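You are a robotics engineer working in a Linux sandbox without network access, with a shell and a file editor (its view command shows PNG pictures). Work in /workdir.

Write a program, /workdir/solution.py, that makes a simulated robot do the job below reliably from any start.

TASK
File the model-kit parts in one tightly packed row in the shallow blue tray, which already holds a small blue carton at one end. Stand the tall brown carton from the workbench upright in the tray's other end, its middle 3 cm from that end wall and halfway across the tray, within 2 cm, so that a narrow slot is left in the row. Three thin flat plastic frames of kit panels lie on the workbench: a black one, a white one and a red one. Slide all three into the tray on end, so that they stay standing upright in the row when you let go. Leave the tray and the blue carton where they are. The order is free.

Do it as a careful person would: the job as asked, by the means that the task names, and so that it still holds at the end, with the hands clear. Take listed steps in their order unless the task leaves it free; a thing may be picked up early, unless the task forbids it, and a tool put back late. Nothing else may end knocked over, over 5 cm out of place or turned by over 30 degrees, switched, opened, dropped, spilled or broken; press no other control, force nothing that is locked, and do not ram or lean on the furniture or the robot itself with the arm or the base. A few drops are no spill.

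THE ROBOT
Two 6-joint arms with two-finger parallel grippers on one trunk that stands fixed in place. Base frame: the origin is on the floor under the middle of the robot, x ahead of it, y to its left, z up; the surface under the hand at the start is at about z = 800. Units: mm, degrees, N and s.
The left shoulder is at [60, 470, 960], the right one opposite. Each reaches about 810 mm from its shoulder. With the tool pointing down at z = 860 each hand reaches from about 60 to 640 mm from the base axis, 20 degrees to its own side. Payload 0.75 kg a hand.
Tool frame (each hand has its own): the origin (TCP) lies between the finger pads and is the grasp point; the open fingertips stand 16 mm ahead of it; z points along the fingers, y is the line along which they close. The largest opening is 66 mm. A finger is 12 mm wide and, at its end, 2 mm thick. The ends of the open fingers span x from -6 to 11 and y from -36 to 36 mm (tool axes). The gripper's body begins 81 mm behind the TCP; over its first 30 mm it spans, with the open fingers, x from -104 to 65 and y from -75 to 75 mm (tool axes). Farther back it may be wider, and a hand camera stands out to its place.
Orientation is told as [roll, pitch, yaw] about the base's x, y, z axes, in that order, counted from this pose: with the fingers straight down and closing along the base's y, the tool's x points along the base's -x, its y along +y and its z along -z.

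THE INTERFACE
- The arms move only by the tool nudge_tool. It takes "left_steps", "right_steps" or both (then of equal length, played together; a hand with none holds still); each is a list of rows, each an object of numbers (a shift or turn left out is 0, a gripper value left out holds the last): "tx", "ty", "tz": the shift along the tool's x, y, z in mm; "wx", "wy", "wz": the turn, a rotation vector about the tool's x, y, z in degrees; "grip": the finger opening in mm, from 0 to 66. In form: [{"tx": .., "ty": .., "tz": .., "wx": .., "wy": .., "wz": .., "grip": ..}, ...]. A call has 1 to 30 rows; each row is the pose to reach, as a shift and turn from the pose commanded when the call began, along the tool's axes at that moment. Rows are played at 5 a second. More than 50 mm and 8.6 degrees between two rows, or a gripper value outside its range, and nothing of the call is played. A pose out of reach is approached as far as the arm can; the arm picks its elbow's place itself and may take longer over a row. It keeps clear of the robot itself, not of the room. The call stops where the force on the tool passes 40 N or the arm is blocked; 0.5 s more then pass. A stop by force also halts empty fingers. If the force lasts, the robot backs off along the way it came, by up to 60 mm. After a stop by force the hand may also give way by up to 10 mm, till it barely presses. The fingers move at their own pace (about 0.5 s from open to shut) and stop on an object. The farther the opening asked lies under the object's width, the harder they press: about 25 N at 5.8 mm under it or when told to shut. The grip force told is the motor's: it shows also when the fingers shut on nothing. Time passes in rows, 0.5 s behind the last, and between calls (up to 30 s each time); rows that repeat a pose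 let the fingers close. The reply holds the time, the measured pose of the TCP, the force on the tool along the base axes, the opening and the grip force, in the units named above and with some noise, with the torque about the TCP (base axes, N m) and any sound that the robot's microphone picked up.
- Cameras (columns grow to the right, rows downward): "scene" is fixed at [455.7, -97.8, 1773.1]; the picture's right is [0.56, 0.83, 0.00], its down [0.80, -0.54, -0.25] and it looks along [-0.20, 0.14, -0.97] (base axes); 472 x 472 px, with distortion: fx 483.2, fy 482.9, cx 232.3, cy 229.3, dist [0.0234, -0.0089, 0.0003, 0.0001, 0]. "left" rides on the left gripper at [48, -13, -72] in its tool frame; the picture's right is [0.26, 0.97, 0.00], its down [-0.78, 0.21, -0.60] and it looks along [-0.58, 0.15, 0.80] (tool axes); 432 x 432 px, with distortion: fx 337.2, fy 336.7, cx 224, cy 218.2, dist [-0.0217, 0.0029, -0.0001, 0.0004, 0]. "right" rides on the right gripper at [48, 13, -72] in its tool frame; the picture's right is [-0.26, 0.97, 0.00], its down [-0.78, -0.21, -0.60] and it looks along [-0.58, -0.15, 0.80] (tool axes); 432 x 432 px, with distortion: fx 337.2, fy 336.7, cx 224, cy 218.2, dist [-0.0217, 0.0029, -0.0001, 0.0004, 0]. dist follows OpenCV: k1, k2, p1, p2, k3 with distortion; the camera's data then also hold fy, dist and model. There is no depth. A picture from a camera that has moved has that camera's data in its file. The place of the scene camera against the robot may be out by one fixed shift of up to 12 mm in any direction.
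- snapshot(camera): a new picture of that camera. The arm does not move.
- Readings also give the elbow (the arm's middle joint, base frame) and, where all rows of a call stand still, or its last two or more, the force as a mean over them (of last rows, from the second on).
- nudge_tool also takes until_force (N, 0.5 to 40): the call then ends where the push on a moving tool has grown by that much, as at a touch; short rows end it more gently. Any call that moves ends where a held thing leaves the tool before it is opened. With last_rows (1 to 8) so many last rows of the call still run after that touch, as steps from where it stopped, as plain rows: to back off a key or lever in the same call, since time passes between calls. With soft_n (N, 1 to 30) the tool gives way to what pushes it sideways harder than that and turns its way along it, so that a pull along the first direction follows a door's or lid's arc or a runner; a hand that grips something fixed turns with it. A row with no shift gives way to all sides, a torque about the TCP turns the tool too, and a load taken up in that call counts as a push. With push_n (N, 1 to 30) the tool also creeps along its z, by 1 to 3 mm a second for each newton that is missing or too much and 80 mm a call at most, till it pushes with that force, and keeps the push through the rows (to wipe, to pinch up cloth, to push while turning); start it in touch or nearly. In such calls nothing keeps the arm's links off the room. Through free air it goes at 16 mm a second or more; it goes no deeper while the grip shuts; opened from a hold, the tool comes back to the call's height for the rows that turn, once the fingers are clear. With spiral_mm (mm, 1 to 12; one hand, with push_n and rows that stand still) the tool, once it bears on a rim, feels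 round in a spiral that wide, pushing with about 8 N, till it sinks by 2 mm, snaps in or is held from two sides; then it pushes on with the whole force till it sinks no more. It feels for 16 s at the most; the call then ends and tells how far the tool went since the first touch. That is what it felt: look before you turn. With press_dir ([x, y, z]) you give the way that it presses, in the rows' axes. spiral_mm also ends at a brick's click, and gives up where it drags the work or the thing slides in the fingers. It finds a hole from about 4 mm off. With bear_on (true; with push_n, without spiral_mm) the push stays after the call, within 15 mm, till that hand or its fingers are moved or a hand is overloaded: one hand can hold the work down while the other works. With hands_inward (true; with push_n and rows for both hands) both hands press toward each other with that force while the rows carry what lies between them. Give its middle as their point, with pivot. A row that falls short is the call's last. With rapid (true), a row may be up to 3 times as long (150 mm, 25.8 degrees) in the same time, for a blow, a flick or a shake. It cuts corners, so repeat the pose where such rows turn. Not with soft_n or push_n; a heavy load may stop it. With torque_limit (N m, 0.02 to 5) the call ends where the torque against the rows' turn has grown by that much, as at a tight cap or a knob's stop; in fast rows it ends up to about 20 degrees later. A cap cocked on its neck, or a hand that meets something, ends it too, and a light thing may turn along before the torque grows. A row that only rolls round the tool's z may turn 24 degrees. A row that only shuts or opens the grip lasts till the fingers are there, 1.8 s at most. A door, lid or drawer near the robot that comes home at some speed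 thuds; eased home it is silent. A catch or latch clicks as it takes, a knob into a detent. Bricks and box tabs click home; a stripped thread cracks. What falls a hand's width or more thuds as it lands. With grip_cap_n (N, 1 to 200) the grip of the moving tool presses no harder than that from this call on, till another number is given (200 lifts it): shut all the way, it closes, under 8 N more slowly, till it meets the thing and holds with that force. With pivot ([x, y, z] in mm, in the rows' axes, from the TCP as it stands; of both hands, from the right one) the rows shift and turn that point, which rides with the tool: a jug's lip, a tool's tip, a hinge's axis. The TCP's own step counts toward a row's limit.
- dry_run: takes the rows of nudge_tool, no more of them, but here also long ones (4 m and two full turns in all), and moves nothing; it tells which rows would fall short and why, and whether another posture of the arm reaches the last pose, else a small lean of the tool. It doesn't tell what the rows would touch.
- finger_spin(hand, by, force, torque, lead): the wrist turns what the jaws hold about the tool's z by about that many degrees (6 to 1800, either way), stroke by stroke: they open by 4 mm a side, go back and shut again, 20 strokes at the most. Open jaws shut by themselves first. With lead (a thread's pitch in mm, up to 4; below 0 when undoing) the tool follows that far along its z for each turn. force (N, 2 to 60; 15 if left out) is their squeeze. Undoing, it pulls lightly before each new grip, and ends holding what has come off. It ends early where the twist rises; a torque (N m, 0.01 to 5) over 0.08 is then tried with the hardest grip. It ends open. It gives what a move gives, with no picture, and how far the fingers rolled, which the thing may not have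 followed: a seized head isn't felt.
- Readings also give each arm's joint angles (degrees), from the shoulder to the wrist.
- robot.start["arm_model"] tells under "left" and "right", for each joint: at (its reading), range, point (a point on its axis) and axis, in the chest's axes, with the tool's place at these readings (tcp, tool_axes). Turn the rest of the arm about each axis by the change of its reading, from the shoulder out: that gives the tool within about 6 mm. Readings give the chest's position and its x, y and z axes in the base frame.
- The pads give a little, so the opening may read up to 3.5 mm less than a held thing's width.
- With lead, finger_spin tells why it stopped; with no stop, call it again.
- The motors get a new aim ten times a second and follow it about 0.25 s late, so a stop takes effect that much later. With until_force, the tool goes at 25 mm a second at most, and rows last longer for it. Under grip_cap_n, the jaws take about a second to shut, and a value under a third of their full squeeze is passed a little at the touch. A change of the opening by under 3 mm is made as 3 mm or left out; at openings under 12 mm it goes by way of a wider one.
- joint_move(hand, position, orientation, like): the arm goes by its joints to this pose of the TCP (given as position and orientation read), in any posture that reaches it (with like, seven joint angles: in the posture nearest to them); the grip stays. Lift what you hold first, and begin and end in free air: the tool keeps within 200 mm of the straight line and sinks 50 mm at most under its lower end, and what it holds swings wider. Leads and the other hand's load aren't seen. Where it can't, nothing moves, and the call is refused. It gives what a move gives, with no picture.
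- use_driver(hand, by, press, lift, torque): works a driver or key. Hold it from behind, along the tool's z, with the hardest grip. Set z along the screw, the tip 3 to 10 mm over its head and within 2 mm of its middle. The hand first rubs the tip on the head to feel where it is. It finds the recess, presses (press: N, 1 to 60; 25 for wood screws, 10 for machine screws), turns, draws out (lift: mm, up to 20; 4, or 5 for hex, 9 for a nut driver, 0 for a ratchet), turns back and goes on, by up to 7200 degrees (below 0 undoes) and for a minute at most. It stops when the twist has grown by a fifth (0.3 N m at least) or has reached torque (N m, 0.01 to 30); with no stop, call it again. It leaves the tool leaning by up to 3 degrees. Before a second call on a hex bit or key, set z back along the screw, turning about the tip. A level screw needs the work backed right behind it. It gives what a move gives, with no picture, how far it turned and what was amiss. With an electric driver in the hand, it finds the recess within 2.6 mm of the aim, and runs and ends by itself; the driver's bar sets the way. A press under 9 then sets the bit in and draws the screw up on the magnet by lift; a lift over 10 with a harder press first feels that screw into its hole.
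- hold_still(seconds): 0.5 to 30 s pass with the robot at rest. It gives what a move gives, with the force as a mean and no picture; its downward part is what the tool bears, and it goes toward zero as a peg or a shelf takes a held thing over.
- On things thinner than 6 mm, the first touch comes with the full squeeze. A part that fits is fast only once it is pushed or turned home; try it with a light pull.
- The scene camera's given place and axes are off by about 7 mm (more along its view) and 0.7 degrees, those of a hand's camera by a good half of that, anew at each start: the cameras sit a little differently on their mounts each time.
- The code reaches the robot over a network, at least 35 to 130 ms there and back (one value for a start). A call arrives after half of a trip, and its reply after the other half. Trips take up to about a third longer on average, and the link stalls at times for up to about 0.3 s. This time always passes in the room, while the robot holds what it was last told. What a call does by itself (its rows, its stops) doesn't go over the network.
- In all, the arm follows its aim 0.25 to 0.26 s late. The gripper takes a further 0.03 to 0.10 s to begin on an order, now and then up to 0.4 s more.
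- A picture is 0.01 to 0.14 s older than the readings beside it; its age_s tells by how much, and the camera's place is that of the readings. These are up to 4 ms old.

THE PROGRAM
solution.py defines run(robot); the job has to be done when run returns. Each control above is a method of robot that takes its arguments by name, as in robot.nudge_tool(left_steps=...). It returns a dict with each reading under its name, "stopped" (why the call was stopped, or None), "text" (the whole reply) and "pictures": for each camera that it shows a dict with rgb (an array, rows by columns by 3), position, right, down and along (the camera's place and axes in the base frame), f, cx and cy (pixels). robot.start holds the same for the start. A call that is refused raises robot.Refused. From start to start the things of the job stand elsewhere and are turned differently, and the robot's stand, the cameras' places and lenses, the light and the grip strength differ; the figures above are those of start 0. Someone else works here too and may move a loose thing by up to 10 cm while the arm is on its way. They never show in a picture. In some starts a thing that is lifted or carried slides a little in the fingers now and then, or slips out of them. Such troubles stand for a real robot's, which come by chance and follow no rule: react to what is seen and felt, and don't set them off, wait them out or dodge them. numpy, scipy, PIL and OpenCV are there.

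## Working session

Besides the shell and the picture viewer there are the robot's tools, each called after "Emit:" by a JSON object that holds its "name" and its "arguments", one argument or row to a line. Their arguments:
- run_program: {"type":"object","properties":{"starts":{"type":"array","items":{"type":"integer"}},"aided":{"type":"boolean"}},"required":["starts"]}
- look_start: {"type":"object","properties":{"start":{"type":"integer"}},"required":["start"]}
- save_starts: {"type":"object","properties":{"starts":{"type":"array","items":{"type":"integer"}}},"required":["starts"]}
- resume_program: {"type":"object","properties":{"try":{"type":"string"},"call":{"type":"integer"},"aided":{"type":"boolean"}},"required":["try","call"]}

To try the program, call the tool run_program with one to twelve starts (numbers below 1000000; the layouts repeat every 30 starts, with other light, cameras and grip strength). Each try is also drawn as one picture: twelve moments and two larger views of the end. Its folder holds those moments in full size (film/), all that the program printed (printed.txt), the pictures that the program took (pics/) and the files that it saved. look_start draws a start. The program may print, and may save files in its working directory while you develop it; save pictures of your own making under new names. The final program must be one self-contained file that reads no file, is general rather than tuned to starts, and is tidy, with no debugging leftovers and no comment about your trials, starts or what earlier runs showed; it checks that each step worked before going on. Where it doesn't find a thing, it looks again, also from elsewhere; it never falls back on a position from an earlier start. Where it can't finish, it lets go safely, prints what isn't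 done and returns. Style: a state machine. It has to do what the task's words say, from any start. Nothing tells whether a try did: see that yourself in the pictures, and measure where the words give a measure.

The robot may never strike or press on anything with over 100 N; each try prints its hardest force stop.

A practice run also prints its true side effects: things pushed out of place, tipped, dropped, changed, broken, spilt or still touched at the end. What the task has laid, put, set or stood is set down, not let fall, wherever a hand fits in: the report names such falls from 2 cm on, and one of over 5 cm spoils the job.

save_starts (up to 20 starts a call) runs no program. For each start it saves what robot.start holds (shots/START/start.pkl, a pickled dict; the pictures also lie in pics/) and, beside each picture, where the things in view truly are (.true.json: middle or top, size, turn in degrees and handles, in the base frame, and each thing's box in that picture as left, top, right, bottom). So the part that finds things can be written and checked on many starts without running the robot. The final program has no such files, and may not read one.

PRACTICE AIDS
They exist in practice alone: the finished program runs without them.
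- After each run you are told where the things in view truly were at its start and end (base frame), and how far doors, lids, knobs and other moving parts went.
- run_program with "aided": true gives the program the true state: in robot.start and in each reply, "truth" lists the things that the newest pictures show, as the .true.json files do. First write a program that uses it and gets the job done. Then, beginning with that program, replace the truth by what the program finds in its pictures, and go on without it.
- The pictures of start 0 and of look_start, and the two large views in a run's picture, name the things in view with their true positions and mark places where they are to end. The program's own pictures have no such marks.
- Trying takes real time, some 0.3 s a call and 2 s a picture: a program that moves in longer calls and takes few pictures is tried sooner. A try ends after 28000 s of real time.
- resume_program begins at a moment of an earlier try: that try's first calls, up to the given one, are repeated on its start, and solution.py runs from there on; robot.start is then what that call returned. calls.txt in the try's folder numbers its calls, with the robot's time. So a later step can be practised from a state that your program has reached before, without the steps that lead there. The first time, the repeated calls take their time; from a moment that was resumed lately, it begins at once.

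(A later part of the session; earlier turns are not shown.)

```bash
cd /workdir && cat src/c_arm.py src/d_plan.py
```

```text
# ---------------------------------------------------------------- arms

OPEN = 66.0
ROWS_PER_CALL = 18
FIRM_TOUCH = 14.0
TIP_CORNERS = np.array([(6.72, 0, 16), (-2.97, 0, 16)])
FLANGE_TO_TOOL = rot((0, -90, 0)) @ FINGERS_DOWN
# Spread of an arm's errors: six joint offsets, the turn of its camera, and the shift of the surveyed bench.
ERROR_SPREAD = np.array([2, 1.5, 2, 4, 3, 3, 0.4, 0.4, 0.4, 7, 7, 1])


class Trouble(Exception):
    """A step did not work."""


def tilted(tilt):
    """Fingers down and closing along y, then leaned so that they point towards +x."""
    return turn(y=-tilt) @ pose(FINGERS_DOWN)


def about(axis, angle):
    c, s = np.cos(np.radians(angle)), np.sin(np.radians(angle))
    i, j = (axis + 1) % 3, (axis + 2) % 3
    out = np.eye(3)
    out[i, i], out[i, j], out[j, i], out[j, j] = c, -s, s, c
    return out


class Arm:
    """One arm: kinematics, friction-compensated moves, and its hand camera."""

    def __init__(self, robot, hand):
        self.robot, self.hand = robot, hand
        model = robot.start["arm_model"][hand]
        points = np.array(model["point"])
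        self.sign = round(model["axis"][0][2])
        self.shoulder = points[1] + robot.start["chest position"]
        self.upper, self.fore = norm(points[3] - points[1]), norm(points[5] - points[3])
        self.hand_length = norm(model["tcp"] - points[5])
        upper = (points[3] - points[1]) @ about(2, self.sign * model["at"][0])
        self.crook = np.degrees(np.arctan2(upper[0], upper[2])) - model["at"][1]
        self.limits = np.delete(model["range"], 2, 0)
        self.rest = np.array([self.sign * np.sign(self.shoulder[1]) * 20, -18, 100, 0, 90, 0])
        self.lean, self.offset = np.eye(3), np.zeros(3)
        self.slack, self.errors = np.zeros(6), np.zeros(len(ERROR_SPREAD))
        self.read(robot.start)
        self.sightings = [(self.joints, self.reading, (6, 6, 4, 3, 3, 3))]
        self.mount, self.mount_quality = fit_camera_mount(robot.start["pictures"][hand], self.reading, self.gap)

    def read(self, reply):
        self.gap = reply[self.hand + "_finger_gap"]
        self.force = np.array(reply[self.hand + "_force"])
        angles = Rotation.from_euler("xyz", reply[self.hand + "_orientation"], degrees=True)
        self.reading = pose(angles.as_matrix() @ FINGERS_DOWN, reply[self.hand + "_position"])
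        told = np.delete(reply[self.hand + "_joint angles"], 2)
        finer = self.joints_for(self.reading, told[4])
        self.joints = finer if finer is not None and np.abs(finer - told).max() < 2 else told

    @property
    def tool(self):
        return self.tool_at(self.joints)

    def tool_at(self, q):
        """The tool's true pose: as the known errors make it, corrected by what the hand camera last showed."""
        T = self.expected(q, self.errors)
        return pose(self.lean @ T[:3, :3], T[:3, 3] + self.offset)

    def expected(self, q, errors):
        return shift(*errors[9:]) @ self.pose_at(q + errors[:6]) @ turn(*errors[6:9])

    def correct(self, tool=None):
        """Take the tool to be at this pose; with none, drop the correction."""
        T = self.expected(self.joints, self.errors)
        miss = difference(T, T if tool is None else tool)
        self.lean, self.offset = rot(miss[3:]), miss[:3]

    def calibrate(self, spread):
        """Fit the arm's errors to the corrected pose and to all those before it."""
        tool = self.tool
        self.sightings.append((self.joints, tool, spread))

        def misses(errors):
            return np.hstack([errors / ERROR_SPREAD,
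                              *(difference(self.expected(q, errors), T) / spread for q, T, spread in self.sightings)])
        self.errors = least_squares(misses, self.errors, loss="soft_l1", f_scale=1.5, max_nfev=12).x
        self.correct(tool)

    def shift_sightings(self, by):
        self.sightings[1:] = [(q, shift(*by) @ T, spread) for q, T, spread in self.sightings[1:]]
        self.errors[9:] += by

    def pose_at(self, q):
        waist = about(2, self.sign * q[0])
        upper, fore = waist @ about(1, q[1] + self.crook - 90), waist @ about(1, q[1] + q[2] - 90)
        flange = fore @ about(0, self.sign * q[3]) @ about(1, q[4]) @ about(0, self.sign * q[5])
        reach = upper[:, 0] * self.upper + fore[:, 0] * self.fore + flange[:, 0] * self.hand_length
        return pose(flange @ FLANGE_TO_TOOL, self.shoulder + reach)

    def joints_for(self, T, wrist=1):
        """Elbow-up joint angles for a pose, the wrist bent to the given side; None if out of reach."""
        x, y, z = T[:3, 3] - T[:3, 2] * self.hand_length - self.shoulder
        cosine = (x * x + y * y + z * z - self.upper ** 2 - self.fore ** 2) / (2 * self.upper * self.fore)
        if abs(cosine) > 1:
            return None
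        bend = np.arccos(cosine)
        rise = np.arctan2(z, np.hypot(x, y)) + np.arctan2(self.fore * np.sin(bend), self.upper + self.fore * cosine)
        heading, rise, bend = np.degrees([np.arctan2(y, x), rise, bend])
        rest = (about(2, heading) @ about(1, bend - rise)).T @ T[:3, :3] @ FLANGE_TO_TOOL.T
        side = 1 if wrist >= 0 else -1
        roll, pitch, spin = np.degrees([np.arctan2(side * rest[1, 0], -side * rest[2, 0]),
                                        side * np.arccos(np.clip(rest[0, 0], -1, 1)),
                                        np.arctan2(side * rest[0, 1], side * rest[0, 2])])
        q = np.array([self.sign * heading, 90 - self.crook - rise, bend + self.crook,
                      self.sign * roll, pitch, self.sign * spin])
        return q if np.all((q > self.limits[:, 0]) & (q < self.limits[:, 1])) else None

    def solve(self, T):
        q = self.joints_for(pose(self.lean.T @ T[:3, :3] @ rot(-self.errors[6:9]),
                                 T[:3, 3] - self.offset - self.errors[9:]))
        if q is None:
            raise Trouble(f"the {self.hand} arm cannot reach {np.round(T[:3, 3])}")
        return q - self.errors[:6]

    def ease(self, T):
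        """How easily the arm takes a pose: 0 is only just, 1 is with room to spare."""
        q = self.joints_for(T)
        if q is None:
            return -1.0
        spare = (self.upper + self.fore) * (1 - np.cos(np.radians(q[2] - self.crook) / 2))
        return min(1.0, (spare - 15) / 30, (64 - q[1]) / 8, (150 - q[2]) / 10, (150 - abs(q[3])) / 20,
                   (q[4] - 14) / 15, (118 - q[4]) / 8, (160 - abs(q[5])) / 15)

    def friction_band(self, q):
        """How far each joint's aim has to lie below and above its angle before the joint moves."""
        lever = (self.upper * np.sin(np.radians(q[1] + self.crook)) + self.fore * np.sin(np.radians(q[1] + q[2])))
        return (np.array([-0.13, -0.0053 * max(lever, 150), -0.75, -0.2, -0.23, -0.12]),
                np.array([0.13, -0.2, 0.05, 0.22, 0.22, 0.18]))

    def send(self, aims):
        """Command a list of joint aims; the first is the present command."""
        poses = [self.pose_at(aims[0])]
        for aim in map(self.pose_at, aims[1:]):
            parts = int(np.divide(apart(poses[-1], aim), (48, 8.4)).max()) + 1
            poses += [blend(poses[-1], aim, (part + 1) / parts) for part in range(parts)]
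        rows = [dict(zip(("tx", "ty", "tz", "wx", "wy", "wz"), map(float, (*change[:3, 3], *rotvec(change)))))
                for change in inv(poses[0]) @ poses[1:]]
        reply = self.robot.nudge_tool(**{self.hand + "_steps": rows})
        self.read(reply)
        if reply["stopped"] or "out of reach" in reply["text"]:
            self.slack = np.clip(0, *self.friction_band(self.joints))
            raise Trouble((reply["stopped"] or f"the {self.hand} arm fell short").split(";")[0])
        self.slack = aims[-1] - self.joints

    def aims_for(self, path):
        """The aims that lead each joint along a path by its friction, and how far it has run one way at each."""
        aims, runs = [self.joints + self.slack], [np.zeros(6)]
        for before, q in zip([self.joints, *path], path):
            run = np.where(runs[-1] * (q - before) >= 0, runs[-1], 0) + q - before
            lead, wanted = aims[-1] - before, np.choose(run > 0, self.friction_band(q))
            aims.append(q + np.where(np.abs(run) < 0.08, lead, wanted))
            runs.append(run)
        return aims, runs

    def ran_freely(self, run):
        """Joints that have run freely are at the edges of their friction bands."""
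        edge = np.choose(run > 0, self.friction_band(self.joints))
        self.slack += (edge - self.slack) * np.interp(np.abs(run), (0.08, 0.3, 3), (0, 0.5, 1))

    def relax(self, upward=0.5):
        """Take the push off the joints; with `upward` near 1, shoulder and elbow are on the point of rising."""
        low, high = self.friction_band(self.joints)
        self.send([self.joints + self.slack, self.joints + high + (low - high) * (0.5, upward, upward, 0.5, 0.5, 0.5)])

    def in_rows(self, path, mm, degrees):
        """Thin a dense joint path to rows of at most that length, eased in and out."""
        path = [self.joints, *path]
        poses = [self.pose_at(q) for q in path]
        steps = np.array([apart(a, b) for a, b in zip(poses, poses[1:])]) / (mm, degrees)
        swings = np.abs(np.diff(path, axis=0)).max(1) / (1.6 * degrees)
        clock = np.r_[0, np.cumsum(np.maximum(steps.max(1), swings) + 1e-6)]
        share = np.linspace(0, 1, int(1.3 * clock[-1]) + 2)[1:]
        ticks = clock[-1] * (share - 0.3 * np.sin(2 * np.pi * share) / (2 * np.pi))
        return np.array([np.interp(ticks, clock, column) for column in np.transpose(path)]).T

    def follow(self, path, mm=30.0, degrees=6.0):
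        top, goal = self.tool[2, 3], self.tool_at(path[-1])[2, 3]
        aims, runs = self.aims_for(self.in_rows(path, mm, degrees))
        for first in range(0, len(aims) - 1, ROWS_PER_CALL):
            self.send(aims[first:first + ROWS_PER_CALL + 1])
        run, beyond = runs[-1], self.joints - path[-1]
        held_up = goal < min(top, self.tool[2, 3] - 3) and np.abs(run).max() < 10
        if not held_up:
            self.ran_freely(run + beyond * (run * beyond > 0))

    def straight(self, *poses):
        path = [self.solve(blend(a, b, share)) for a, b in zip((self.tool, *poses), poses)
                for share in np.linspace(0, 1, 21)[1:]]
        if np.abs(np.diff([self.joints, *path], axis=0)).max() > 60:
            raise Trouble(f"the {self.hand} wrist would flip over")
        return path

    def line(self, *poses, mm=8.0):
        """Move the tool straight through the poses, without stopping."""
        self.follow(self.straight(*poses), mm)

    def settle(self, T, part=np.eye(4), within=(0.8, 0.8, 2.0)):
        """Bring a part that rides on the tool to a pose, and trim until the reading agrees along that pose's axes."""
        for _ in range(4):
            self.line(T @ inv(part))
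            miss = inv(T) @ self.tool @ part
            if np.all(np.abs(miss[:3, 3]) < within) and norm(rotvec(miss)) < 0.7:
                break

    def lower(self, T, drag=None):
        """Lower the tool to a pose in steps too short to press hard. False if something holds it up.

        A list given as `drag` collects the forces read in free descent, against which a light touch shows sooner.
        """
        top, patience = self.tool[2, 3], 7 if drag is None else 4
        path = self.in_rows(self.straight(T, shift(z=-5 - patience) @ T), 2, 2)
        path[:, 1] = np.maximum.accumulate(np.maximum(path[:, 1], self.joints[1]))     # the shoulder never turns back
        aims, runs = self.aims_for(path)
        done, usual_lag = 0, 4.0
        while (height := self.tool[2, 3]) > T[2, 3] + 1:
            rows = 1 if height < T[2, 3] + 3 else 2
            self.send(aims[done:done + rows + 1])
            done = min(done + rows, len(path))
            lag = (self.tool - self.tool_at(path[done - 1]))[2, 3]
            stalled = self.tool[2, 3] > height - 1.5
            touch = 1.1 + 1.25 * max(np.median(drag), 4.5) if drag else FIRM_TOUCH
            if lag > usual_lag + patience or stalled and self.force[2] > touch:
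                return False
            if drag is not None and not stalled:
                drag.append(self.force[2])
            if self.tool[2, 3] < top - 2:
                usual_lag = min(usual_lag, max(lag, 0) + 0.5)
        self.ran_freely(runs[done])
        return True

    def sink(self, depth, drag=None):
        return self.lower(shift(z=-depth) @ self.tool, drag)

    def touch_down(self, most):
        if self.sink(most):
            raise Trouble(f"the {self.hand} hand felt nothing under it")
        self.relax()

    def grip(self, opening, newtons=200):
        rows = [{"grip": float(opening)}] * 2
        self.read(self.robot.nudge_tool(**{self.hand + "_steps": rows}, grip_cap_n=newtons))

    def look(self):
        self.read(self.robot.hold_still(seconds=0.5))
        picture = self.robot.snapshot(camera=self.hand)["pictures"][self.hand]
        if self.mount_quality < 0.9 and self.gap > OPEN - 1:
            mount, quality = fit_camera_mount(picture, self.reading, self.gap)
            if quality > self.mount_quality:
                self.mount, self.mount_quality = mount, quality
        view = View(picture, self.tool @ self.mount)
        view.mask_fingers(self.tool, self.gap)
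        return view


# ---------------------------------------------------------------- planning

BENCH = 800.0
FRAMES = ("white", "red", "black")
THICKNESS = 2.6
SHAPES = {"tray": TRAY, "brown": BROWN, **dict.fromkeys(FRAMES, FRAME)}
SOLIDS = {**SHAPES, **dict.fromkeys(FRAMES, FRAME_SLAB)}
BENCH_TOP = Shape([((400, 0, BENCH - 50), (2000, 2000, 100))], 1000)
ROBOT_STAND = Shape([((0, 0, 785), (364, 1300, 100))], 1000)
TOOLS_BEHIND_TRAY = Shape([((330, 85, 70), (400, 110, 140)), ((400, 0, 70), (400, 2000, 140))], 1000)
CARTON_PLACE = shift(0, 37, 4)
CARTON_LEANING = shift(0, 47.4, 19.3) @ turn(x=22)              # from the tray's rim against the blue carton
ON_ITS_SIDE = shift(-45, 0, 25) @ turn(y=90) @ turn(z=90)       # the brown carton's pose in its fallen shape
FOOT = shift(45) @ pose(np.array([[0.0, 0, -1], [1, 0, 0], [0, -1, 0]]))


def gripper_points():
    """Points on the open gripper and its cameras (tool frame)."""
    body = Shape([((0, 0, -95), (44, 150, 28)), ((-72, 0, -115), (80, 46, 68)),
                  ((54, 0, -80), (26, 50, 28)), ((0, 0, -160), (70, 80, 158))], 14)
    fingers = [(x, side * y, 16 - back) for back in (0, 2, 5, *range(10, 98, 7)) for side in (-1, 1)
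               for x in np.linspace(-3 - 0.357 * back, 6.7 + 0.204 * back, 2 + back // 35)
               for y in (OPEN / 2, min(OPEN / 2 + 2.65 + 0.422 * back + 7 * (back > 42), 75))]
    return np.vstack([fingers, body.edges[:, 0], body.faces[:, 0]])


GRIPPER = gripper_points()


def pinch(tilt, x, z):
    """The tool in a thing's frame, with the fingertips at x and their lowest corner at z."""
    corners = apply(tilted(tilt), TIP_CORNERS)
    return shift(x - corners[:, 0].mean(), 0, z - corners[:, 2].min()) @ tilted(tilt)


def lying(x, y, yaw):
    return shift(x, y, BENCH + THICKNESS / 2) @ turn(z=yaw)


def both_ways(T):
    return T, T @ turn(z=180)


def solids(where, but=None):
    return [(SOLIDS[name], T) for name, T in where.items() if name != but]


def obstacles(where, but=None):
    behind = [(TOOLS_BEHIND_TRAY, shift(*where["tray"][:3, 3]))] if "tray" in where else []
    return solids(where, but) + behind + [(ROBOT_STAND, np.eye(4))]


def clearance(points, bodies):
    return min(shape.distance(apply(inv(T), points)).min() for shape, T in bodies)


def rating(arm, tool, bodies, roomy=14.0):
    """From 0 for a pose that is only just reachable and free to 1 for one with room to spare."""
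    ease = arm.ease(tool)
    return ease if ease <= 0 else min(ease, (clearance(apply(tool, GRIPPER), bodies) - 1) / roomy)


@dataclass
class Step:
    """One pick and place. `grasp` is the tool in the thing's frame, `then` the state that delivers the thing."""
    rating: float
    name: str
    arm: Arm
    source: np.ndarray
    grasp: np.ndarray
    then: State
    target: np.ndarray = None


def best(steps):
    return max((step for step in steps if step and step.rating > 0), key=lambda step: step.rating, default=None)


def carton_steps(arm, where):
    bodies = obstacles(where, "brown")
    for tilt, source, target in product(range(10, 75, 5), both_ways(where["brown"]),
                                        both_ways(where["tray"] @ CARTON_PLACE)):
        grasp = pinch(tilt, 4, 73)
        worst = min(rating(arm, source @ grasp, bodies), arm.ease(target @ grasp))
        yield Step(worst * (1 - abs(tilt - 25) / 200), "brown", arm, source, grasp, State.STAND_CARTON, target)


def straightening_steps(arms, where):
    """Grasps that stand the leaning carton up in the middle of the tray's free half."""
    source, target, bodies = where["brown"], where["tray"] @ shift(y=-7) @ CARTON_PLACE, obstacles(where, "brown")
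    for arm, tilt in product(arms, range(0, 60, 5)):
        grasp = pinch(tilt, 4, 79)
        worst = min(rating(arm, source @ grasp, bodies, 4), arm.ease(shift(z=45) @ target @ grasp))
        yield Step(worst * (1 - abs(tilt - 15) / 200), "brown", arm, source, grasp, State.LAY_DOWN, target)


def righting_steps(arms, where):
    """Fingertip strokes that tip the fallen carton up over its bottom edge, or else shove it into the open."""
    fallen, bodies = where["brown"] @ inv(ON_ITS_SIDE), obstacles(where, "brown")
    tip_up = [(-40, 35), (-70, 28), (-110, 18)], 45, 1.0
    shove = [(-65, 35), (5, 35), (-10, 35)], 14, 0.4
    options = [*product([tip_up], (-30, -15, 0, 15, 30), [10]), *product([shove], (-90, -70, 70, 90), (15, 30, 45))]
    for arm, ((stroke, room, worth), yaw, tilt) in product(arms, options):
        tools = [shift(x, 0, z) @ turn(z=yaw) @ pinch(tilt, 0, 0) for x, z in stroke]
        worst = min(rating(arm, fallen @ tool, bodies, room) for tool in tools)
        yield Step(worst * worth * (1 - abs(yaw) / 300), "brown", arm, fallen, tools[0], State.RIGHT_CARTON,
                   fallen @ tools)


def filing_steps(arm, where, name):
    """Slanted grasps near one end, from which the frame can be hung upright."""
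    bodies = obstacles(where, name)
    for tilt, source in product((35, 30, 25, 20), both_ways(where[name])):
        grasp = pinch(tilt, -34 if source[2, 3] < BENCH + 10 else -40, -THICKNESS / 2)
        yield Step(rating(arm, source @ grasp, bodies) * (1 - abs(tilt - 29) / 40),
                   name, arm, source, grasp, State.OFFER_FRAME)


def lifting_steps(arms, where, name):
    """Any grasps that lift a frame flat."""
    bodies = obstacles(where, name)
    for arm, tilt, x, source in product(arms, (-30, -15, 0, 15, 30), (-30, -10, 10), both_ways(where[name])):
        grasp = pinch(tilt, x, -THICKNESS / 2)
        yield Step(rating(arm, source @ grasp, bodies) * (1 - abs(tilt) / 200 - abs(x + 10) / 200),
                   name, arm, source, grasp, State.LAY_DOWN)


def relay_step(arms, filer, where, name, is_bare):
    """Move a frame to a bare spot from which the filing hand can take it."""
    tray = where["tray"]
    now, later = obstacles(where, name), obstacles({**where, "brown": tray @ CARTON_PLACE}, name)
    lifts = sorted(lifting_steps(arms, where, name), key=lambda step: -step.rating)[:16]
    spots = [lying(tray[0, 3] + x, tray[1, 3] + y, yaw)
             for x, y, yaw in product(range(-145, 40, 15), range(-260, 261, 20), range(-120, 121, 15))]
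    retake, chosen = pinch(30, -34, -THICKNESS / 2), None

    def nearness(spot):
        return 1 - apart(spot, where[name])[0] / 1200
    for spot in sorted(spots, key=nearness, reverse=True):
        needed = chosen.rating / nearness(spot) + 0.01 if chosen else 0
        outline = apply(spot, FRAME_SLAB.edges[:, 0])
        if min(lifts[0].rating, filer.ease(spot @ retake)) <= needed or not is_bare(outline):
            continue
        worth = min((clearance(outline, now) - 12) / 16, 1.6 * rating(filer, spot @ retake, later, 24) - 0.6)
        for lift in lifts:
            if min(worth, lift.rating) > needed:
                worst = min(worth, lift.rating, rating(lift.arm, spot @ lift.grasp, now, 24))
                chosen = best([chosen, replace(lift, rating=worst * nearness(spot), target=spot)])
                needed = max(needed, worst)
    return chosen


def viewpoint(arm, name, where, nearest, like=None):
    """A tool pose from which the hand camera sees the whole thing; turned much like a given one, if any."""
    if like is None:
        x, y, _ = where[name][:3, 3] - arm.shoulder
        like = turn(z=np.degrees(np.arctan2(y, x))) @ tilted(0)
    shape, bodies = SOLIDS[name], obstacles(where)
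    points, options = apply(where[name], shape.edges[:, 0]), []
    for lean, distance in product(range(-40, 41, 10), (nearest, nearest + 30)):
        attitude = pose(like @ turn(y=lean))
        sight = apply(attitude @ arm.mount, (0, -0.2 * distance, distance))
        tool = pose(attitude, apply(where[name], shape.centre) - sight)
        camera = tool @ arm.mount
        hidden = np.any([other.hides(apply(inv(T), camera[:3, 3]), apply(inv(T), points))
                         for other, T in solids(where, name)], 0).mean()
        options.append((rating(arm, tool, bodies, 45) - hidden - 0.5 * abs(camera[2, 2] + 0.75), tool))
    return max(options, key=lambda option: option[0])[1]


def route(arm, goal, bodies, points, margin=22.0):
    """The most direct joint path to the goal that keeps the points riding on the tool clear of the bodies."""
    def room(q):
        return clearance(apply(arm.tool_at(q), points), bodies)
    arc = np.linspace(0, np.pi, 41)
    share = (1 - np.cos(arc)) / 2
    direct = arm.joints + np.outer(share, goal - arm.joints)
    swing = 0.4 * np.abs(goal - arm.joints).max()
    needed = np.minimum(margin, np.minimum(room(arm.joints) + swing * share, room(goal) + swing * (1 - share)) - 1.5)
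    bows = sorted(product((0, -6, 6, -14, 14), (0, -3, -6, -10, -16, -25), (0, -8, 8, -18, 18)), key=norm)
    for bow in bows:
        path = direct + np.outer(np.sin(arc), (*bow, 0, 0, 0))
        if (np.all((path > arm.limits[:, 0]) & (path < arm.limits[:, 1]))
                and all(room(q) >= least for q, least in zip(path, needed))):
            return path[1:]
    raise Trouble(f"the {arm.hand} arm has no free way")
```

```bash
cd /workdir && sed -n 1,300p src/e_job.py
```

```text
# ---------------------------------------------------------------- the job

MOST_TROUBLES = 12
MOST_PICKS = 22
MOST_CATCHES = 5
FRAME_PITCH = 3.0
GRIP_WIDTH = {"brown": 50.0, **dict.fromkeys(FRAMES, 55.0)}
GRIP_FORCE = {"brown": 15, **dict.fromkeys(FRAMES, 10)}
COLOUR = {**{name: name for name in SHAPES}, "tray": "blue"}
REST_HEIGHT = {"tray": BENCH, "brown": BENCH, **dict.fromkeys(FRAMES, BENCH + THICKNESS / 2)}
RIM = {"tray": 25, "brown": 90, **dict.fromkeys(FRAMES, 1)}
BLUE_HEIGHT = 74.0
BROWN_HEIGHT = 94.0
WATCHING_DISTANCES = (120, 145, 160, 130)
SIGHTING_SPREAD = (2, 2, 1.5, 0.4, 0.4, 0.7)


def levelled(view, T, height):
    """The pose slid along the line of sight to its known height, and set level."""
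    eye = view.T[:3, 3]
    return shift(*eye + (T[:3, 3] - eye) * (height - eye[2]) / (T[2, 3] - eye[2])) @ turn(z=yaw_of(T))


def lean_of(T):
    return np.degrees(np.arccos(np.clip(T[2, 2], -1, 1)))


def blue_end_first(view, tray):
    """The tray's pose, turned so that the blue carton is where the picture shows its lit top."""
    top = [(x, y - 30, BLUE_HEIGHT) for x in (-12, 0, 12) for y in (-15, 0, 15)]
    lit = view.channels[..., 0] * view.colours["blue"]
    return max(both_ways(tray), key=lambda T: view.at(lit, view.project(apply(T, top))).mean())


def blue_edge(view, tray):
    """How far along the row the blue carton's top is seen to reach."""
    x, y = np.meshgrid(np.arange(-18, 18.1), np.arange(-12, 8, 0.1), indexing="ij")
    pixel = np.float32(view.project(apply(tray, np.dstack([x, y, 0 * x + BLUE_HEIGHT]))))
    blue = cv2.blur(cv2.remap(view.channels[..., 2], pixel, None, cv2.INTER_LINEAR), (1, 5))
    on_top = np.cumprod(blue > 0.35 * blue[:, :30].mean(1, keepdims=True), 1)
    return y[0, 0] + 0.1 * on_top.sum(1).mean()


class Job:
    """The state machine: each state is a method that returns the next state, or raises Trouble."""

    def __init__(self, robot):
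        self.robot = robot
        self.arms = [Arm(robot, hand) for hand in HANDS]
        self.filer = self.helper = None
        self.where = {}         # poses of the things seen, in the base frame
        self.row = {}           # poses of the things that stand in the tray, in the tray's frame
        self.strays = {}        # the same for frames that are stuck in the slot or rest on a carton
        self.origin = {}        # where each thing was last taken from the bench
        self.doubted = {name: [] for name in SHAPES}        # places where a close look did not show the thing
        self.scene, self.scene_error = None, np.zeros(3)
        self.step = self.hold = None        # the present pick and place, and the held thing's pose in the tool frame
        self.catches, self.drag = 0, []
        self.state, self.troubles, self.picks = State.SURVEY, Counter(), Counter()

    def run(self):
        while self.state is not State.FINISH:
            try:
                note('STATE', self.state.name)
                self.state = getattr(self, self.state.name.lower())()
            except (Trouble, self.robot.Refused, ValueError, ArithmeticError) as trouble:
                print(f"{self.state.name}: {trouble}")
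                self.troubles[self.state] += 1
                self.state = State.RECOVER if sum(self.troubles.values()) < MOST_TROUBLES + 3 else State.FINISH
        self.finish()

    # ---- states

    def survey(self):
        """Park the arms and find the things in the scene camera's picture."""
        self.step = None
        for arm in self.arms:
            self.park(arm)
        view = self.scene = View(self.robot.snapshot(camera="scene")["pictures"]["scene"])
        view.T = shift(*-self.scene_error) @ view.T
        before, self.where = self.where, {}
        if self.filer:
            fit = view.locate(TRAY, "blue", before["tray"], (5, 5, 2), 0.7, solids(before, "tray"))
            if fit.merit < 0.6:
                fit = self.find(view, "tray", 0.7) or fit
            seen = levelled(view, fit.T, BENCH)
            self.set_tray(seen if fit.good and apart(seen, before["tray"])[0] > 6 else before["tray"])
        self.find_missing(view, 0.7)
        return self.after_looking()

    def search(self):
        """Look over the bench with the hand cameras for what the scene camera does not show."""
        for arm in self.arms:
            for x, y in ((280, 360), (280, 120), (480, 100), (480, 330)):
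                missing = [name for name in SHAPES if name not in self.where]
                if missing:
                    spot = {missing[-1]: lying(x, np.sign(arm.shoulder[1]) * y, 0)}
                    self.travel(arm, viewpoint(arm, missing[-1], {**self.where, **spot}, 340))
                    self.find_missing(arm.look(), 0.7 if self.filer else 2.5)
            self.park(arm)
        if "tray" not in self.where or self.filer and not self.next_step():
            raise Trouble("found nothing more that can be picked up")
        return self.after_looking()

    def after_looking(self):
        if "tray" not in self.where:
            return State.SEARCH
        return State.PLAN if self.filer else State.INSPECT

    def inspect(self):
        """Look at the tray from close by with each hand. The one on the blue carton's side will file the frames."""
        for arm in self.arms:
            self.travel(arm, viewpoint(arm, "tray", self.where, 240 + 20 * (self.troubles[State.INSPECT] % 4)))
            view = arm.look()
            fit, reverse = (view.locate(TRAY, "blue", T, 14, 3, solids(self.where, "tray"))
                            for T in both_ways(self.where["tray"]))
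            if reverse.merit > fit.merit + 0.15:
                fit, self.where["tray"] = reverse, self.where["tray"] @ turn(z=180)
            if not fit.good or fit.merit < 0.9:
                self.doubted["tray"].append(self.where["tray"])
                raise Trouble(f"the {arm.hand} camera does not show the tray where it seemed to be")
            arm.correct(self.where["tray"] @ inv(fit.T) @ arm.tool)
            note(rotvec(arm.lean), arm.offset)
            arm.calibrate(SIGHTING_SPREAD)
            self.park(arm)
        self.scene_error = np.mean([arm.errors[9:] for arm in self.arms], 0) * (1.3, 1.3, 0)
        for arm in self.arms:
            arm.shift_sightings(-self.scene_error)
        self.filer, self.helper = sorted(self.arms, key=lambda arm: arm.shoulder @ self.where["tray"][:3, 1])
        self.where = {name: shift(*-self.scene_error) @ T for name, T in self.where.items()}
        note(self.where["tray"][:2, 3])
        return State.SURVEY

    def plan(self):
        """Choose the next pick and place."""
        if len(self.row) > len(FRAMES) or sum(self.picks.values()) >= MOST_PICKS:
            return State.FINISH
        step = self.step = self.next_step()
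        if step: note('step', step.name, step.arm.hand, step.then.name, step.rating, round(np.degrees(np.arcsin(step.grasp[0, 2]))), None if np.ndim(step.target) != 2 else six(step.target)[[0, 1, 5]].astype(int))
        return State.APPROACH if step else State.SEARCH

    def approach(self):
        """Bring the open fingers just over the thing, under the hand camera's guidance."""
        step, arm, name = self.step, self.step.arm, self.step.name
        self.picks[name, step.then] += 1
        if step.then is State.STAND_CARTON:
            self.watch_tray()
        self.travel(arm, viewpoint(arm, name, self.where, 180, step.source @ step.grasp))
        self.doubted[name].append(self.where[name])
        self.sight(arm, arm.look(), name, 6, 1.5, edges=0.7 if name == "brown" else 0.55)
        self.doubted[name].clear()
        arm.calibrate(SIGHTING_SPREAD)
        self.travel(arm, step.source @ shift(z=45 if name == "brown" else 28) @ step.grasp)
        hover = step.source @ shift(z=26 if name == "brown" else 9)
        for leeway in (1, 1, 1.2, 1.5, 2, 2):
            self.sight(arm, arm.look(), name, 4, 1)
            miss = difference(np.eye(4), inv(hover) @ arm.tool @ inv(step.grasp))
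            note('miss', miss)
            if np.all(np.abs(miss) < np.multiply(leeway, (2.5, 1.5, 4, 0.8, 2, 1.5))):
                return State.RIGHT_CARTON if step.then is State.RIGHT_CARTON else State.GRASP
            arm.settle(hover, inv(step.grasp), (1.5, 1.0, 3.0))
        raise Trouble(f"the {arm.hand} hand does not come to rest over the {name} one")

    def grasp(self):
        """Grip the thing and lift it."""
        step, arm, name = self.step, self.step.arm, self.step.name
        if name == "brown":
            arm.line(step.source @ step.grasp)
        else:
            self.touch_bench()
        arm.grip(0, GRIP_FORCE[name])
        self.hold = inv(arm.tool) @ step.source
        for upward in (0.55, 0.8, 1.0):
            if arm.gap > GRIP_WIDTH[name] + 1:      # the fingertips drag on the bench
                arm.relax(upward)
                arm.grip(0, GRIP_FORCE[name])
        self.check_grip()
        del self.where[name]
        if self.strays.pop(name, None) is None:
            self.origin[name] = step.source
        arm.line(shift(z=35 if name == "brown" else 25) @ arm.tool)
        self.check_hold()
        return step.then

    def lay_down(self):
        """Carry the thing to its spot on the bench and set it down."""
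        arm, target = self.step.arm, self.step.target
        self.travel(arm, shift(z=28) @ target @ inv(self.hold))
        self.check_grip()
        if self.step.name == "brown":
            arm.settle(shift(z=28) @ target, self.hold, (1.5, 1.5, 4))
        else:
            arm.line(shift(z=8) @ target @ inv(self.hold))
        arm.touch_down((arm.tool @ self.hold - target)[2, 3] + 15)
        note('down', six(inv(target) @ arm.tool @ self.hold), arm.force)
        self.let_go(OPEN)
        arm.line(shift(z=40) @ arm.tool)
        return State.SURVEY

    def right_carton(self):
        """Stroke the fallen carton with the shut fingers; the next survey shows what came of it."""
        arm = self.step.arm
        arm.grip(0, 10)
        arm.line(self.step.target[0], mm=4)
        arm.line(*self.step.target[1:], mm=25)
        arm.line(shift(z=80) @ arm.tool)
        arm.grip(OPEN)
        return State.SURVEY

    def stand_carton(self):
        """Lower the carton into the tray's free end, against the end wall, while the other hand watches."""
        arm = self.step.arm
        home = inv(self.where["tray"]) @ self.step.target

        def place(y, z):
            return self.where["tray"] @ shift(0, y, z) @ home
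        self.travel(arm, place(-2.5, 38) @ inv(self.hold))
        for z in (33, 28):
            self.watch_carton(arm.tool @ self.hold)
            arm.settle(place(-5.5, z), self.hold, (1.2, 1.5, 3))
        self.watch_carton(arm.tool @ self.hold)
        if not arm.sink((arm.tool @ self.hold - place(0, 13))[2, 3]):
            raise Trouble("the brown carton is held up on the tray's rim")
        self.watch_carton(arm.tool @ self.hold)
        for attempt in range(3):
            if attempt:
                arm.line(place(-3, 11) @ inv(self.hold), mm=3)
            arm.line(place(1.5, 7) @ inv(self.hold), place(3.5, -3) @ inv(self.hold), mm=2)
            if self.watch_carton(arm.tool @ self.hold)[1, 3] > home[1, 3] - 1:
                break
        arm.touch_down(10)
        return State.RELEASE_CARTON

    def release_carton(self):
        """Let go of the carton and see that it stands where it should."""
        arm = self.step.arm
        self.let_go(60)
        arm.line(shift(z=45) @ arm.tool)
        arm.grip(OPEN)
        self.where["brown"] = self.where["tray"] @ CARTON_PLACE
        self.park(arm)
        carton = self.watch_carton(self.where["brown"])
        if lean_of(carton) > 3 or carton[1, 3] < CARTON_PLACE[1, 3] - 2.5:
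            raise Trouble("the brown carton does not stand against the tray's end wall")
        self.row["brown"] = carton
        return State.SURVEY

    def offer_frame(self):
        """Hang the frame upright over the blue carton."""
        arm = self.step.arm
        if lean_of(self.step.source) > 45:      # it was stuck in the slot
            arm.line(shift(z=110 - self.foot()[2]) @ arm.tool, mm=5)
        self.travel(arm, self.tool_for(-16, 118))
        self.watch_foot(4)
        arm.line(self.tool_for(-12, 84))
        self.watch_foot(1.5)
        arm.settle(self.in_slot(-6, 82.5), self.hold @ FOOT, (3, 3, 2))
        self.catches, self.drag = 0, []
        return State.AIM_FRAME

    def aim_frame(self):
        """Sweep the frame over the slot, which pushes leaning frames upright."""
        arm, width = self.step.arm, self.slot_width()
        entry, overshoot = 0.4 * width + 0.8, 0.5
        for _ in range(7):
            aim = entry - overshoot
            arm.settle(self.in_slot(aim, 82.5), self.hold @ FOOT, (1.5, 1, 2))
            if not arm.sink(max(self.foot()[2] - 78.5, 2), self.drag):
                note('CATCH', self.foot())
                arm.line(shift(z=3) @ arm.tool, self.tool_for(-6, 83), mm=4)
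                self.watch_foot(1.5)
                continue
            edge_seen = self.watch_foot(1.5, by_edge=True)
            x, y, _ = self.foot()
            if edge_seen and abs(x) < 2.5 and 1.3 + 0.16 * width < y < width - 1.6:
                return State.SLIDE_FRAME
            overshoot = (overshoot + y - aim) / 2 if edge_seen else overshoot - 1.5
        raise Trouble(f"the {self.step.name} frame does not come to rest over the slot")

    def slide_frame(self):
        """Slide the frame down near the blue carton, clear of the other frames' bars."""
        arm, width, last = self.step.arm, self.slot_width(), len(self.row) == len(FRAMES)
        free = arm.sink(self.foot()[2] - 71, self.drag)
        while self.catches <= MOST_CATCHES:
            low_enough = 6 + 0.3 * self.catches if last else 13
            if not free and self.foot()[2] > low_enough:
                self.catches += 1
                note('CATCH', self.foot())
                arm.line(shift(z=4) @ arm.tool, mm=2)
            self.watch_foot(1, by_edge=True)
            _, y, z = self.foot()
            if z > BLUE_HEIGHT - (1 if y > 0 else 12):
                self.catches += free
                return State.AIM_FRAME
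            if z < low_enough:
                return State.RELEASE_FRAME if last else State.CLOSE_ROW
            path = max(0.25 * width + 1.4 - 0.4 * self.catches, 1.8)
            if not free or y > width - 2:
                arm.settle(self.in_slot(path, min(z, 70)), self.hold @ FOOT, (1.5, 0.8, 3))
            free = arm.lower(self.tool_for(path, 66.5 if z > 69.5 else max(z - 22, 3.5 if last else 9)), self.drag)
```

```bash
cd /workdir && sed -n 301,600p src/e_job.py; cat src/x_log.py
```

```text
        raise Trouble(f"the {self.step.name} frame is held up on its way down")

    def close_row(self):
        """Move the frame up to the row and set it down, so that the slot stays open for the next one."""
        self.step.arm.line(self.tool_for(self.slot_width() - 1.8, 5.5, lean=1.5), mm=2)
        self.step.arm.sink(max(self.foot()[2] - 4, 0), self.drag)
        return State.RELEASE_FRAME

    def release_frame(self):
        """Let go of the frame and draw the fingers back."""
        arm, back = self.step.arm, -self.where["tray"][:3, 1]
        self.let_go(59)
        arm.line(shift(*8 * back) @ shift(z=3) @ arm.tool, mm=4)
        arm.grip(OPEN)
        arm.line(shift(*22 * back) @ shift(z=34) @ arm.tool)
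        return State.CHECK_ROW

    def check_row(self):
        """See that the frame stands in the slot. One that is stuck or rests on a carton has to be taken again."""
        name, tray, self.step = self.step.name, self.where["tray"], None
        self.strays.pop(name, None)
        for back in WATCHING_DISTANCES:
            fit = self.find_over_tray(self.look_at_tray(back)[0], name)
            if fit.good:
                foot = inv(tray) @ fit.T @ FOOT
                note('filed', six(foot), fit.edges, float(fit.colour))
                (self.row if foot[2, 3] < 9 and lean_of(foot) < 12 else self.strays)[name] = inv(tray) @ fit.T
                self.set_tray(tray)
                break
        if name not in self.row:
            raise Trouble(f"the {name} frame does not stand in the slot")
        return State.SURVEY

    def recover(self):
        """Take what is still held back to the bench, or else get the empty hand clear."""
        step = self.step
        if self.hold is not None and self.gripping():
            held = step.arm.tool @ self.hold
            height = apply(held, SHAPES[step.name].edges[:, 0])[:, 2].min() - BENCH
            if height > 3:
                step.arm.line(shift(z=max((110 if lean_of(held) > 45 else 40) - height, 5)) @ step.arm.tool, mm=5)
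                step.target = self.origin.get(step.name, step.source)
                return State.LAY_DOWN
        if step and step.then is State.OFFER_FRAME and apart(step.arm.tool, self.in_slot(0, 130))[0] < 90:
            return State.RELEASE_FRAME
        if step:
            step.arm.relax()
            self.let_go(OPEN)
            with suppress(Trouble):
                step.arm.line(shift(z=40) @ step.arm.tool)
        hopeless = sum(self.troubles.values()) >= MOST_TROUBLES or self.troubles[State.SEARCH] > 1
        return State.FINISH if hopeless else State.CHECK_ROW if step and step.name in self.strays else State.SURVEY

    def finish(self):
        """Leave the hands empty and clear, and tell what is left undone."""
        if self.hold is not None:
            with suppress(Trouble, self.robot.Refused):
                self.step.arm.touch_down(self.step.arm.tool[2, 3] - BENCH)
            self.let_go(OPEN)
        for arm in self.arms:
            with suppress(Trouble, self.robot.Refused):
                self.park(arm)
        undone = [name for name in ("brown", *FRAMES) if name not in self.row]
        print("Not done. Missing from the row: " + ", ".join(undone) if undone else "The row is complete.")

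    # ---- looking

    def set_tray(self, tray):
        self.where.update(tray=tray, **{name: tray @ T for name, T in (self.row | self.strays).items()})

    def find(self, view, name, degrees):
        fit = view.find(SHAPES[name], COLOUR[name], REST_HEIGHT[name], RIM[name], degrees, solids(self.where),
                        self.doubted[name])
        return view.locate(TRAY, "blue", blue_end_first(view, fit.T), 2, degrees) if fit and name == "tray" else fit

    def find_missing(self, view, degrees):
        for name in (*FRAMES, "tray", "brown"):
            if name in self.where:
                continue
            fit = self.find(view, name, degrees)
            if name == "brown" and name in self.origin and self.find_upset_carton(view, degrees, fit):
                continue
            if fit:
                view.ignore(apply(fit.T, SHAPES[name].edges[:, 0]), 7 if name == "tray" else 1)
                in_tray = name == "brown" and "tray" in self.where and apart(fit.T, self.where["tray"])[0] < 50
                self.where[name] = levelled(view, fit.T, REST_HEIGHT[name] + in_tray * CARTON_PLACE[2, 3])
                note(name, six(self.where[name])[[0, 1, 5]].astype(int), fit.edges, float(fit.colour))

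    def find_upset_carton(self, view, degrees, standing):
        """Whether the carton has dropped on the tray's rim, and now leans inward or has toppled outward."""
        tray, others = self.where["tray"], solids(self.where)
        options = [(view.locate(BROWN, "brown", tray @ CARTON_LEANING, 3, degrees, others), tray @ CARTON_LEANING)]
        if fallen := view.find(FALLEN_BROWN, "brown", BENCH, 50, degrees, others, []):
            poses = (T @ ON_ITS_SIDE for T in both_ways(levelled(view, fallen.T, BENCH)))
            options.append((fallen, min(poses, key=lambda T: apart(T, tray)[0])))

        def support(fit):
            return fit.merit - 0.2 * sum(abs(lean_of(fit.T) - lean_of(T)) < 10 for T in self.doubted["brown"])
        fit, T = max(options, key=lambda option: support(option[0]))
        note('upset', [round(float(o[0].merit), 2) for o in options], standing and float(standing.merit))
        if fit.good and (not standing or support(fit) > support(standing)):
            self.where["brown"] = T
        return "brown" in self.where

    def sight(self, arm, view, name, mm, degrees, edges=0.55):
        """Find a resting thing in the hand camera's view, and correct the arm's pose by it."""
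        others = solids(self.where, name)
        if self.hold is not None:
            others.append((SOLIDS[self.step.name], self.step.arm.tool @ self.hold))
        fit = view.locate(SHAPES[name], COLOUR[name], self.where[name], mm, degrees, others)
        distance, angle = apart(fit.T, self.where[name])
        if fit.edges < edges or fit.colour < 0.35 or distance > 6 + 3 * mm or angle > 6:
            raise Trouble(f"the {arm.hand} camera does not show the {name} one where it was")
        arm.correct(self.where[name] @ inv(fit.T) @ arm.tool)
        view.T = arm.tool @ arm.mount
        note(*((rotvec(arm.lean),) if np.max(mm) in (3, 5) else ()), arm.offset)
        return fit

    def look_at_tray(self, back):
        """The filing hand's view along the row from that far back, and how well the tray fits it."""
        arm, tray = self.filer, self.where["tray"]
        self.travel(arm, tray @ shift(0, -back, 255) @ turn(z=-90) @ tilted(-62) @ shift(*-arm.mount[:3, 3]))
        view = arm.look()
        return view, self.sight(arm, view, "tray", 8, 1.5, edges=0.4)

    def watch_tray(self):
        """Point the filing hand's camera at the tray, from a place where nothing behind it muddles its rim."""
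        for back in WATCHING_DISTANCES:
            if self.look_at_tray(back)[1].edges > 0.88:
                break
        self.filer.calibrate(SIGHTING_SPREAD)

    def find_over_tray(self, view, name):
        """A frame's best fit in the slot or on a carton. Its bars repeat, so of like fits the higher one counts."""
        feet = ([self.in_slot(self.slot_width() - 2.5, z) for z in range(4, 75, 8)]
                + [self.in_slot(y, BLUE_HEIGHT) for y in (-17, -10, -3)]
                + [self.in_slot(y, BROWN_HEIGHT + THICKNESS / 2) @ turn(x=-90) for y in (-28, -20, -12)])
        cartons = [(TRAY, self.where["tray"]), (BROWN, self.where["brown"])]
        return max((view.locate(FRAME, name, foot @ inv(FOOT), 2, 1, cartons) for foot in feet),
                   key=lambda fit: fit.merit + 0.003 * (fit.T[2, 3] - BENCH) * fit.good)

    def watch_carton(self, guess):
        """The carton's pose in the tray's frame, as the watching hand's camera shows it."""
        view = self.filer.look()
        tray = view.locate(TRAY, "blue", self.where["tray"], (1.5, 1.5, 0.02), (0.02, 0.02, 1), [(BROWN, guess)])
        leeway = (4, 4, 0.2 if self.hold is None else 1.5), (0.15, 2, 2), [(TRAY, tray.T)]
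        fit = view.locate(BROWN, "brown", guess, *leeway)
        if self.hold is not None and fit.merit < 0.75:      # it may have slid down in the fingers
            lower = view.locate(BROWN, "brown", shift(z=-13) @ guess, *leeway)
            fit = lower if lower.merit > fit.merit + 0.2 else fit
        if not tray.good or fit.merit < 0.65:
            raise Trouble("the brown carton is not to be seen over the tray")
        self.set_tray(levelled(view, tray.T, BENCH))
        note('carton', six(inv(tray.T) @ fit.T), tray.T[:2, 3])
        if self.hold is not None:
            self.step.arm.correct(fit.T @ inv(self.hold))
        return inv(tray.T) @ fit.T

    def slot_width(self):
        empty = min(self.row["brown"][1, 3], CARTON_PLACE[1, 3]) - 25
        return max(empty - FRAME_PITCH * (len(self.row) - 1), 5.2)

    def in_slot(self, y, z):
        """A pose for a frame's foot, y from the blue carton and in line with the last thing in the row."""
        x = np.clip([*self.row.values()][-1][0, 3], -4, 4)
        return self.where["tray"] @ shift(x, y, z) @ turn(z=wrap(yaw_of(self.row["brown"]), 180) / 2)

    def tool_for(self, y, z, lean=0.0):
        return self.in_slot(y, z) @ turn(x=lean) @ inv(self.hold @ FOOT)

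    def foot(self):
        """Where the held frame's foot is: across the row, along it from the blue carton, and above the bench."""
        return (inv(self.in_slot(0, 0)) @ self.step.arm.tool @ self.hold @ FOOT)[:3, 3]

    def watch_foot(self, mm, by_edge=False):
        """Measure the foot against the tray, or finely against the blue carton's edge (False if it hides that)."""
        arm, tray = self.step.arm, self.where["tray"]
        view = self.check_hold()
        self.sight(arm, view, "tray", mm, (0.03, 0.1, 0.5), edges=0.4)      # the blue carton has some play in it
        if by_edge:
            edge = blue_edge(view, tray)
            eye, sole = apply(inv(tray), view.T[:3, 3]), self.foot() - (0, THICKNESS / 2, 0)
            covered = sole[1] + max(sole[2] - BLUE_HEIGHT, 0) * (sole[1] - eye[1]) / (eye[2] - sole[2])
            note('edge', edge, covered)
            if edge > covered - 0.8 or abs(edge) > 5:
                note('foot?', self.foot())
                return False
            arm.correct(shift(*-edge * tray[:3, 1]) @ arm.tool)
        note('foot', six(inv(self.in_slot(0, 0)) @ self.step.arm.tool @ self.hold @ FOOT))
        return True

    def gripping(self):
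        return abs(self.step.arm.gap + 1 - GRIP_WIDTH[self.step.name]) < 3

    def check_grip(self):
        if not self.gripping():
            raise Trouble(f"the {self.step.name} one is not between the fingers")

    def check_hold(self):
        """Make sure the thing is still held, and see how a frame now sits in the fingers."""
        arm, name = self.step.arm, self.step.name
        self.check_grip()
        if name == "brown":
            return None
        view = arm.look()
        fit = view.locate(FRAME, name, arm.tool @ self.hold, 2, 2, [(TRAY, self.where["tray"])])
        note('hold', six(self.step.grasp @ inv(arm.tool) @ fit.T))
        if fit.edges < 0.55 or apart(arm.tool, fit.T @ self.step.grasp)[1] > 12:
            raise Trouble(f"the {name} frame sits badly in the fingers")
        self.hold = inv(arm.tool) @ fit.T
        return view

    # ---- planning

    def next_step(self):
        loose = [name for name in FRAMES if name in self.where and name not in self.row]
        if "brown" not in self.where:
            return None
        if lean_of(self.where["brown"]) > 45:
            return best(righting_steps(self.arms, self.where))
        if lean_of(self.where["brown"]) > 10:
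            return best(straightening_steps(self.arms, self.where))
        if "brown" not in self.row:
            return best(self.clearing_step(name) for name in loose) or best(carton_steps(self.helper, self.where))
        step = best(step for name in self.strays or loose for step in filing_steps(self.filer, self.where, name))
        if self.strays or step and step.rating > 0.45:
            return step
        return best([step, *(self.relay(name) for name in loose)])

    def relay(self, name):
        def is_bare(points):
            wood = self.scene.at(self.scene.colours["bench"], self.scene.project(points)) > 0.3
            return np.mean(wood | (FRAME_SLAB.distance(apply(inv(self.where[name]), points)) < 8)) > 0.93
        step = relay_step(self.arms, self.filer, self.where, name, is_bare)
        return step and replace(step, rating=step.rating * 0.7 ** self.picks[name, State.LAY_DOWN])

    def clearing_step(self, name):
        """Moving a frame away first, if the brown carton in the tray would hem it in."""
        later = {**self.where, "brown": self.where["tray"] @ CARTON_PLACE}
        then = best([*lifting_steps(self.arms, later, name), *filing_steps(self.filer, later, name)])
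        if then and then.rating > 0.5:
            return None
        now = self.relay(name)
        return now if best([then, now]) is now else None

    # ---- moving

    def go(self, arm, joints):
        if np.abs(joints - arm.joints).max() < 1:
            return
        points = GRIPPER
        if self.hold is not None and arm is self.step.arm:
            points = np.vstack([points, apply(self.hold, SOLIDS[self.step.name].edges[:, 0])])
        arm.follow(route(arm, joints, [*obstacles(self.where), (BENCH_TOP, np.eye(4))], points))

    def travel(self, arm, T):
        arm.correct()
        self.go(arm, arm.solve(T))

    def park(self, arm):
        arm.correct()
        self.go(arm, arm.rest)

    def touch_bench(self):
        """Lower the open fingertips onto the bench beside the frame."""
        step, arm = self.step, self.step.arm
        for press, allowed in ((1.5, 1.0), (3.0, 1.5), (5.0, 2.0)):
            arm.line(step.source @ shift(z=-press) @ step.grasp, mm=5)
            self.sight(arm, arm.look(), step.name, 2, 1)
            height = (inv(step.source) @ arm.tool - step.grasp)[2, 3]
            note('touch', six(inv(step.source) @ arm.tool @ inv(step.grasp)), height)
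            if height < allowed:
                return
        raise Trouble(f"the fingers do not get down beside the {step.name} frame")

    def let_go(self, opening):
        self.step.arm.grip(opening)
        self.hold = None


def run(robot):
    Job(robot).run()

# ---- development logging (not part of the final program)
import pickle, traceback, builtins
LOG = []
class Logged:
    def __init__(s, robot):
        s.robot = robot; s.start = robot.start; s.Refused = robot.Refused; s.n = 0
        LOG.append(('call', 'start', {}, robot.start, 0))
    def __getattr__(s, n):
        f = getattr(s.robot, n)
        def g(**k):
            r = f(**k); s.n += 1
            rr = dict(r)
            if 'truth' in rr: rr['truth'] = [t for t in rr['truth'] if any(w in t['name'] for w in ('ballast', 'sprue', 'diodes', 'parts tray'))]
            LOG.append(('call', n, k, rr, s.n)); return r
        return g
JOB = []
_jinit = Job.__init__
def _jinit2(s, robot):
    JOB.append(s)
    if 'RESUME' not in globals(): return _jinit(s, robot)
    import zlib, base64
    d = pickle.loads(zlib.decompress(base64.b85decode(RESUME[1])))
    s.robot = robot; s.arms = [Arm.__new__(Arm) for _ in HANDS]
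    for a, v in zip(s.arms, d.pop('arms')): a.__dict__.update(v, robot=robot)
    get = lambda h: h and s.arms[HANDS.index(h)]
    s.__dict__.update(d); s.filer, s.helper = get(d['filer']), get(d['helper'])
    if s.scene: s.scene = View(*s.scene)
    if s.step: s.step = Step(**{**s.step, 'arm': get(s.step['arm']), 'then': State[s.step['then']]})
    s.state = State[RESUME[0]]; s.__dict__.setdefault('strays', {}); s.__dict__.setdefault('origin', {})
Job.__init__ = _jinit2
def _dump(s):
    d = dict(s.__dict__); d.pop('robot'); d.pop('state'); d['troubles'] = Counter(); d['picks'] = Counter()
    d['arms'] = [{k: v for k, v in a.__dict__.items() if k != 'robot'} for a in s.arms]
    d.update(filer=s.filer and s.filer.hand, helper=s.helper and s.helper.hand, scene=None,
             step=s.step and {**s.step.__dict__, 'arm': s.step.arm.hand, 'then': s.step.then.name})
    d = pickle.loads(pickle.dumps(d)); d['scene'] = s.scene and (s.scene.rec['picture'], s.scene.T)
    return d
def note(*a):
    if a and isinstance(a[0], str) and a[0] == 'STATE': LOG.append(('state', a[1], JOB[0].robot.n, _dump(JOB[0])))
    with np.printoptions(precision=1, suppress=True, linewidth=200):
        LOG.append(('note', ' '.join(('%.2f' % x) if isinstance(x, float) else str(x) for x in a)))
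def six(T): return np.r_[T[:3, 3], rotvec(T)]
def _name(shape): return [k for k, v in globals().items() if v is shape][:1] or [[(m, 2 * h) for m, h in zip(shape.middle, shape.half)]]
_init, _locate, _mask = View.__init__, View.locate, View.mask_fingers
def _init2(s, picture, camera=None):
    _init(s, picture, camera); s.rec = dict(picture=picture, T=s.T, mask=None)
def _mask2(s, tool, gap):
    _mask(s, tool, gap); s.rec['mask'] = (inv(s.T) @ tool, gap)
def _locate2(s, shape, colour, guess, mm, degrees, others=(), **k):
    f = _locate(s, shape, colour, guess, mm, degrees, others, **k)
    LOG.append(('fit', s.rec, s.T, _name(shape)[0], colour, guess, mm, degrees, [(_name(a)[0], T) for a, T in others], f.T, f.edges, f.colour, 0))
    return f
View.__init__, View.locate, View.mask_fingers = _init2, _locate2, _mask2
def print(*a): note(*a); builtins.print(*a)
_run = run
def run(robot):
    try: _run(Logged(robot))
    except Exception: print(traceback.format_exc()[-700:])
    finally: pickle.dump(LOG, open('log.pkl', 'wb'))
```

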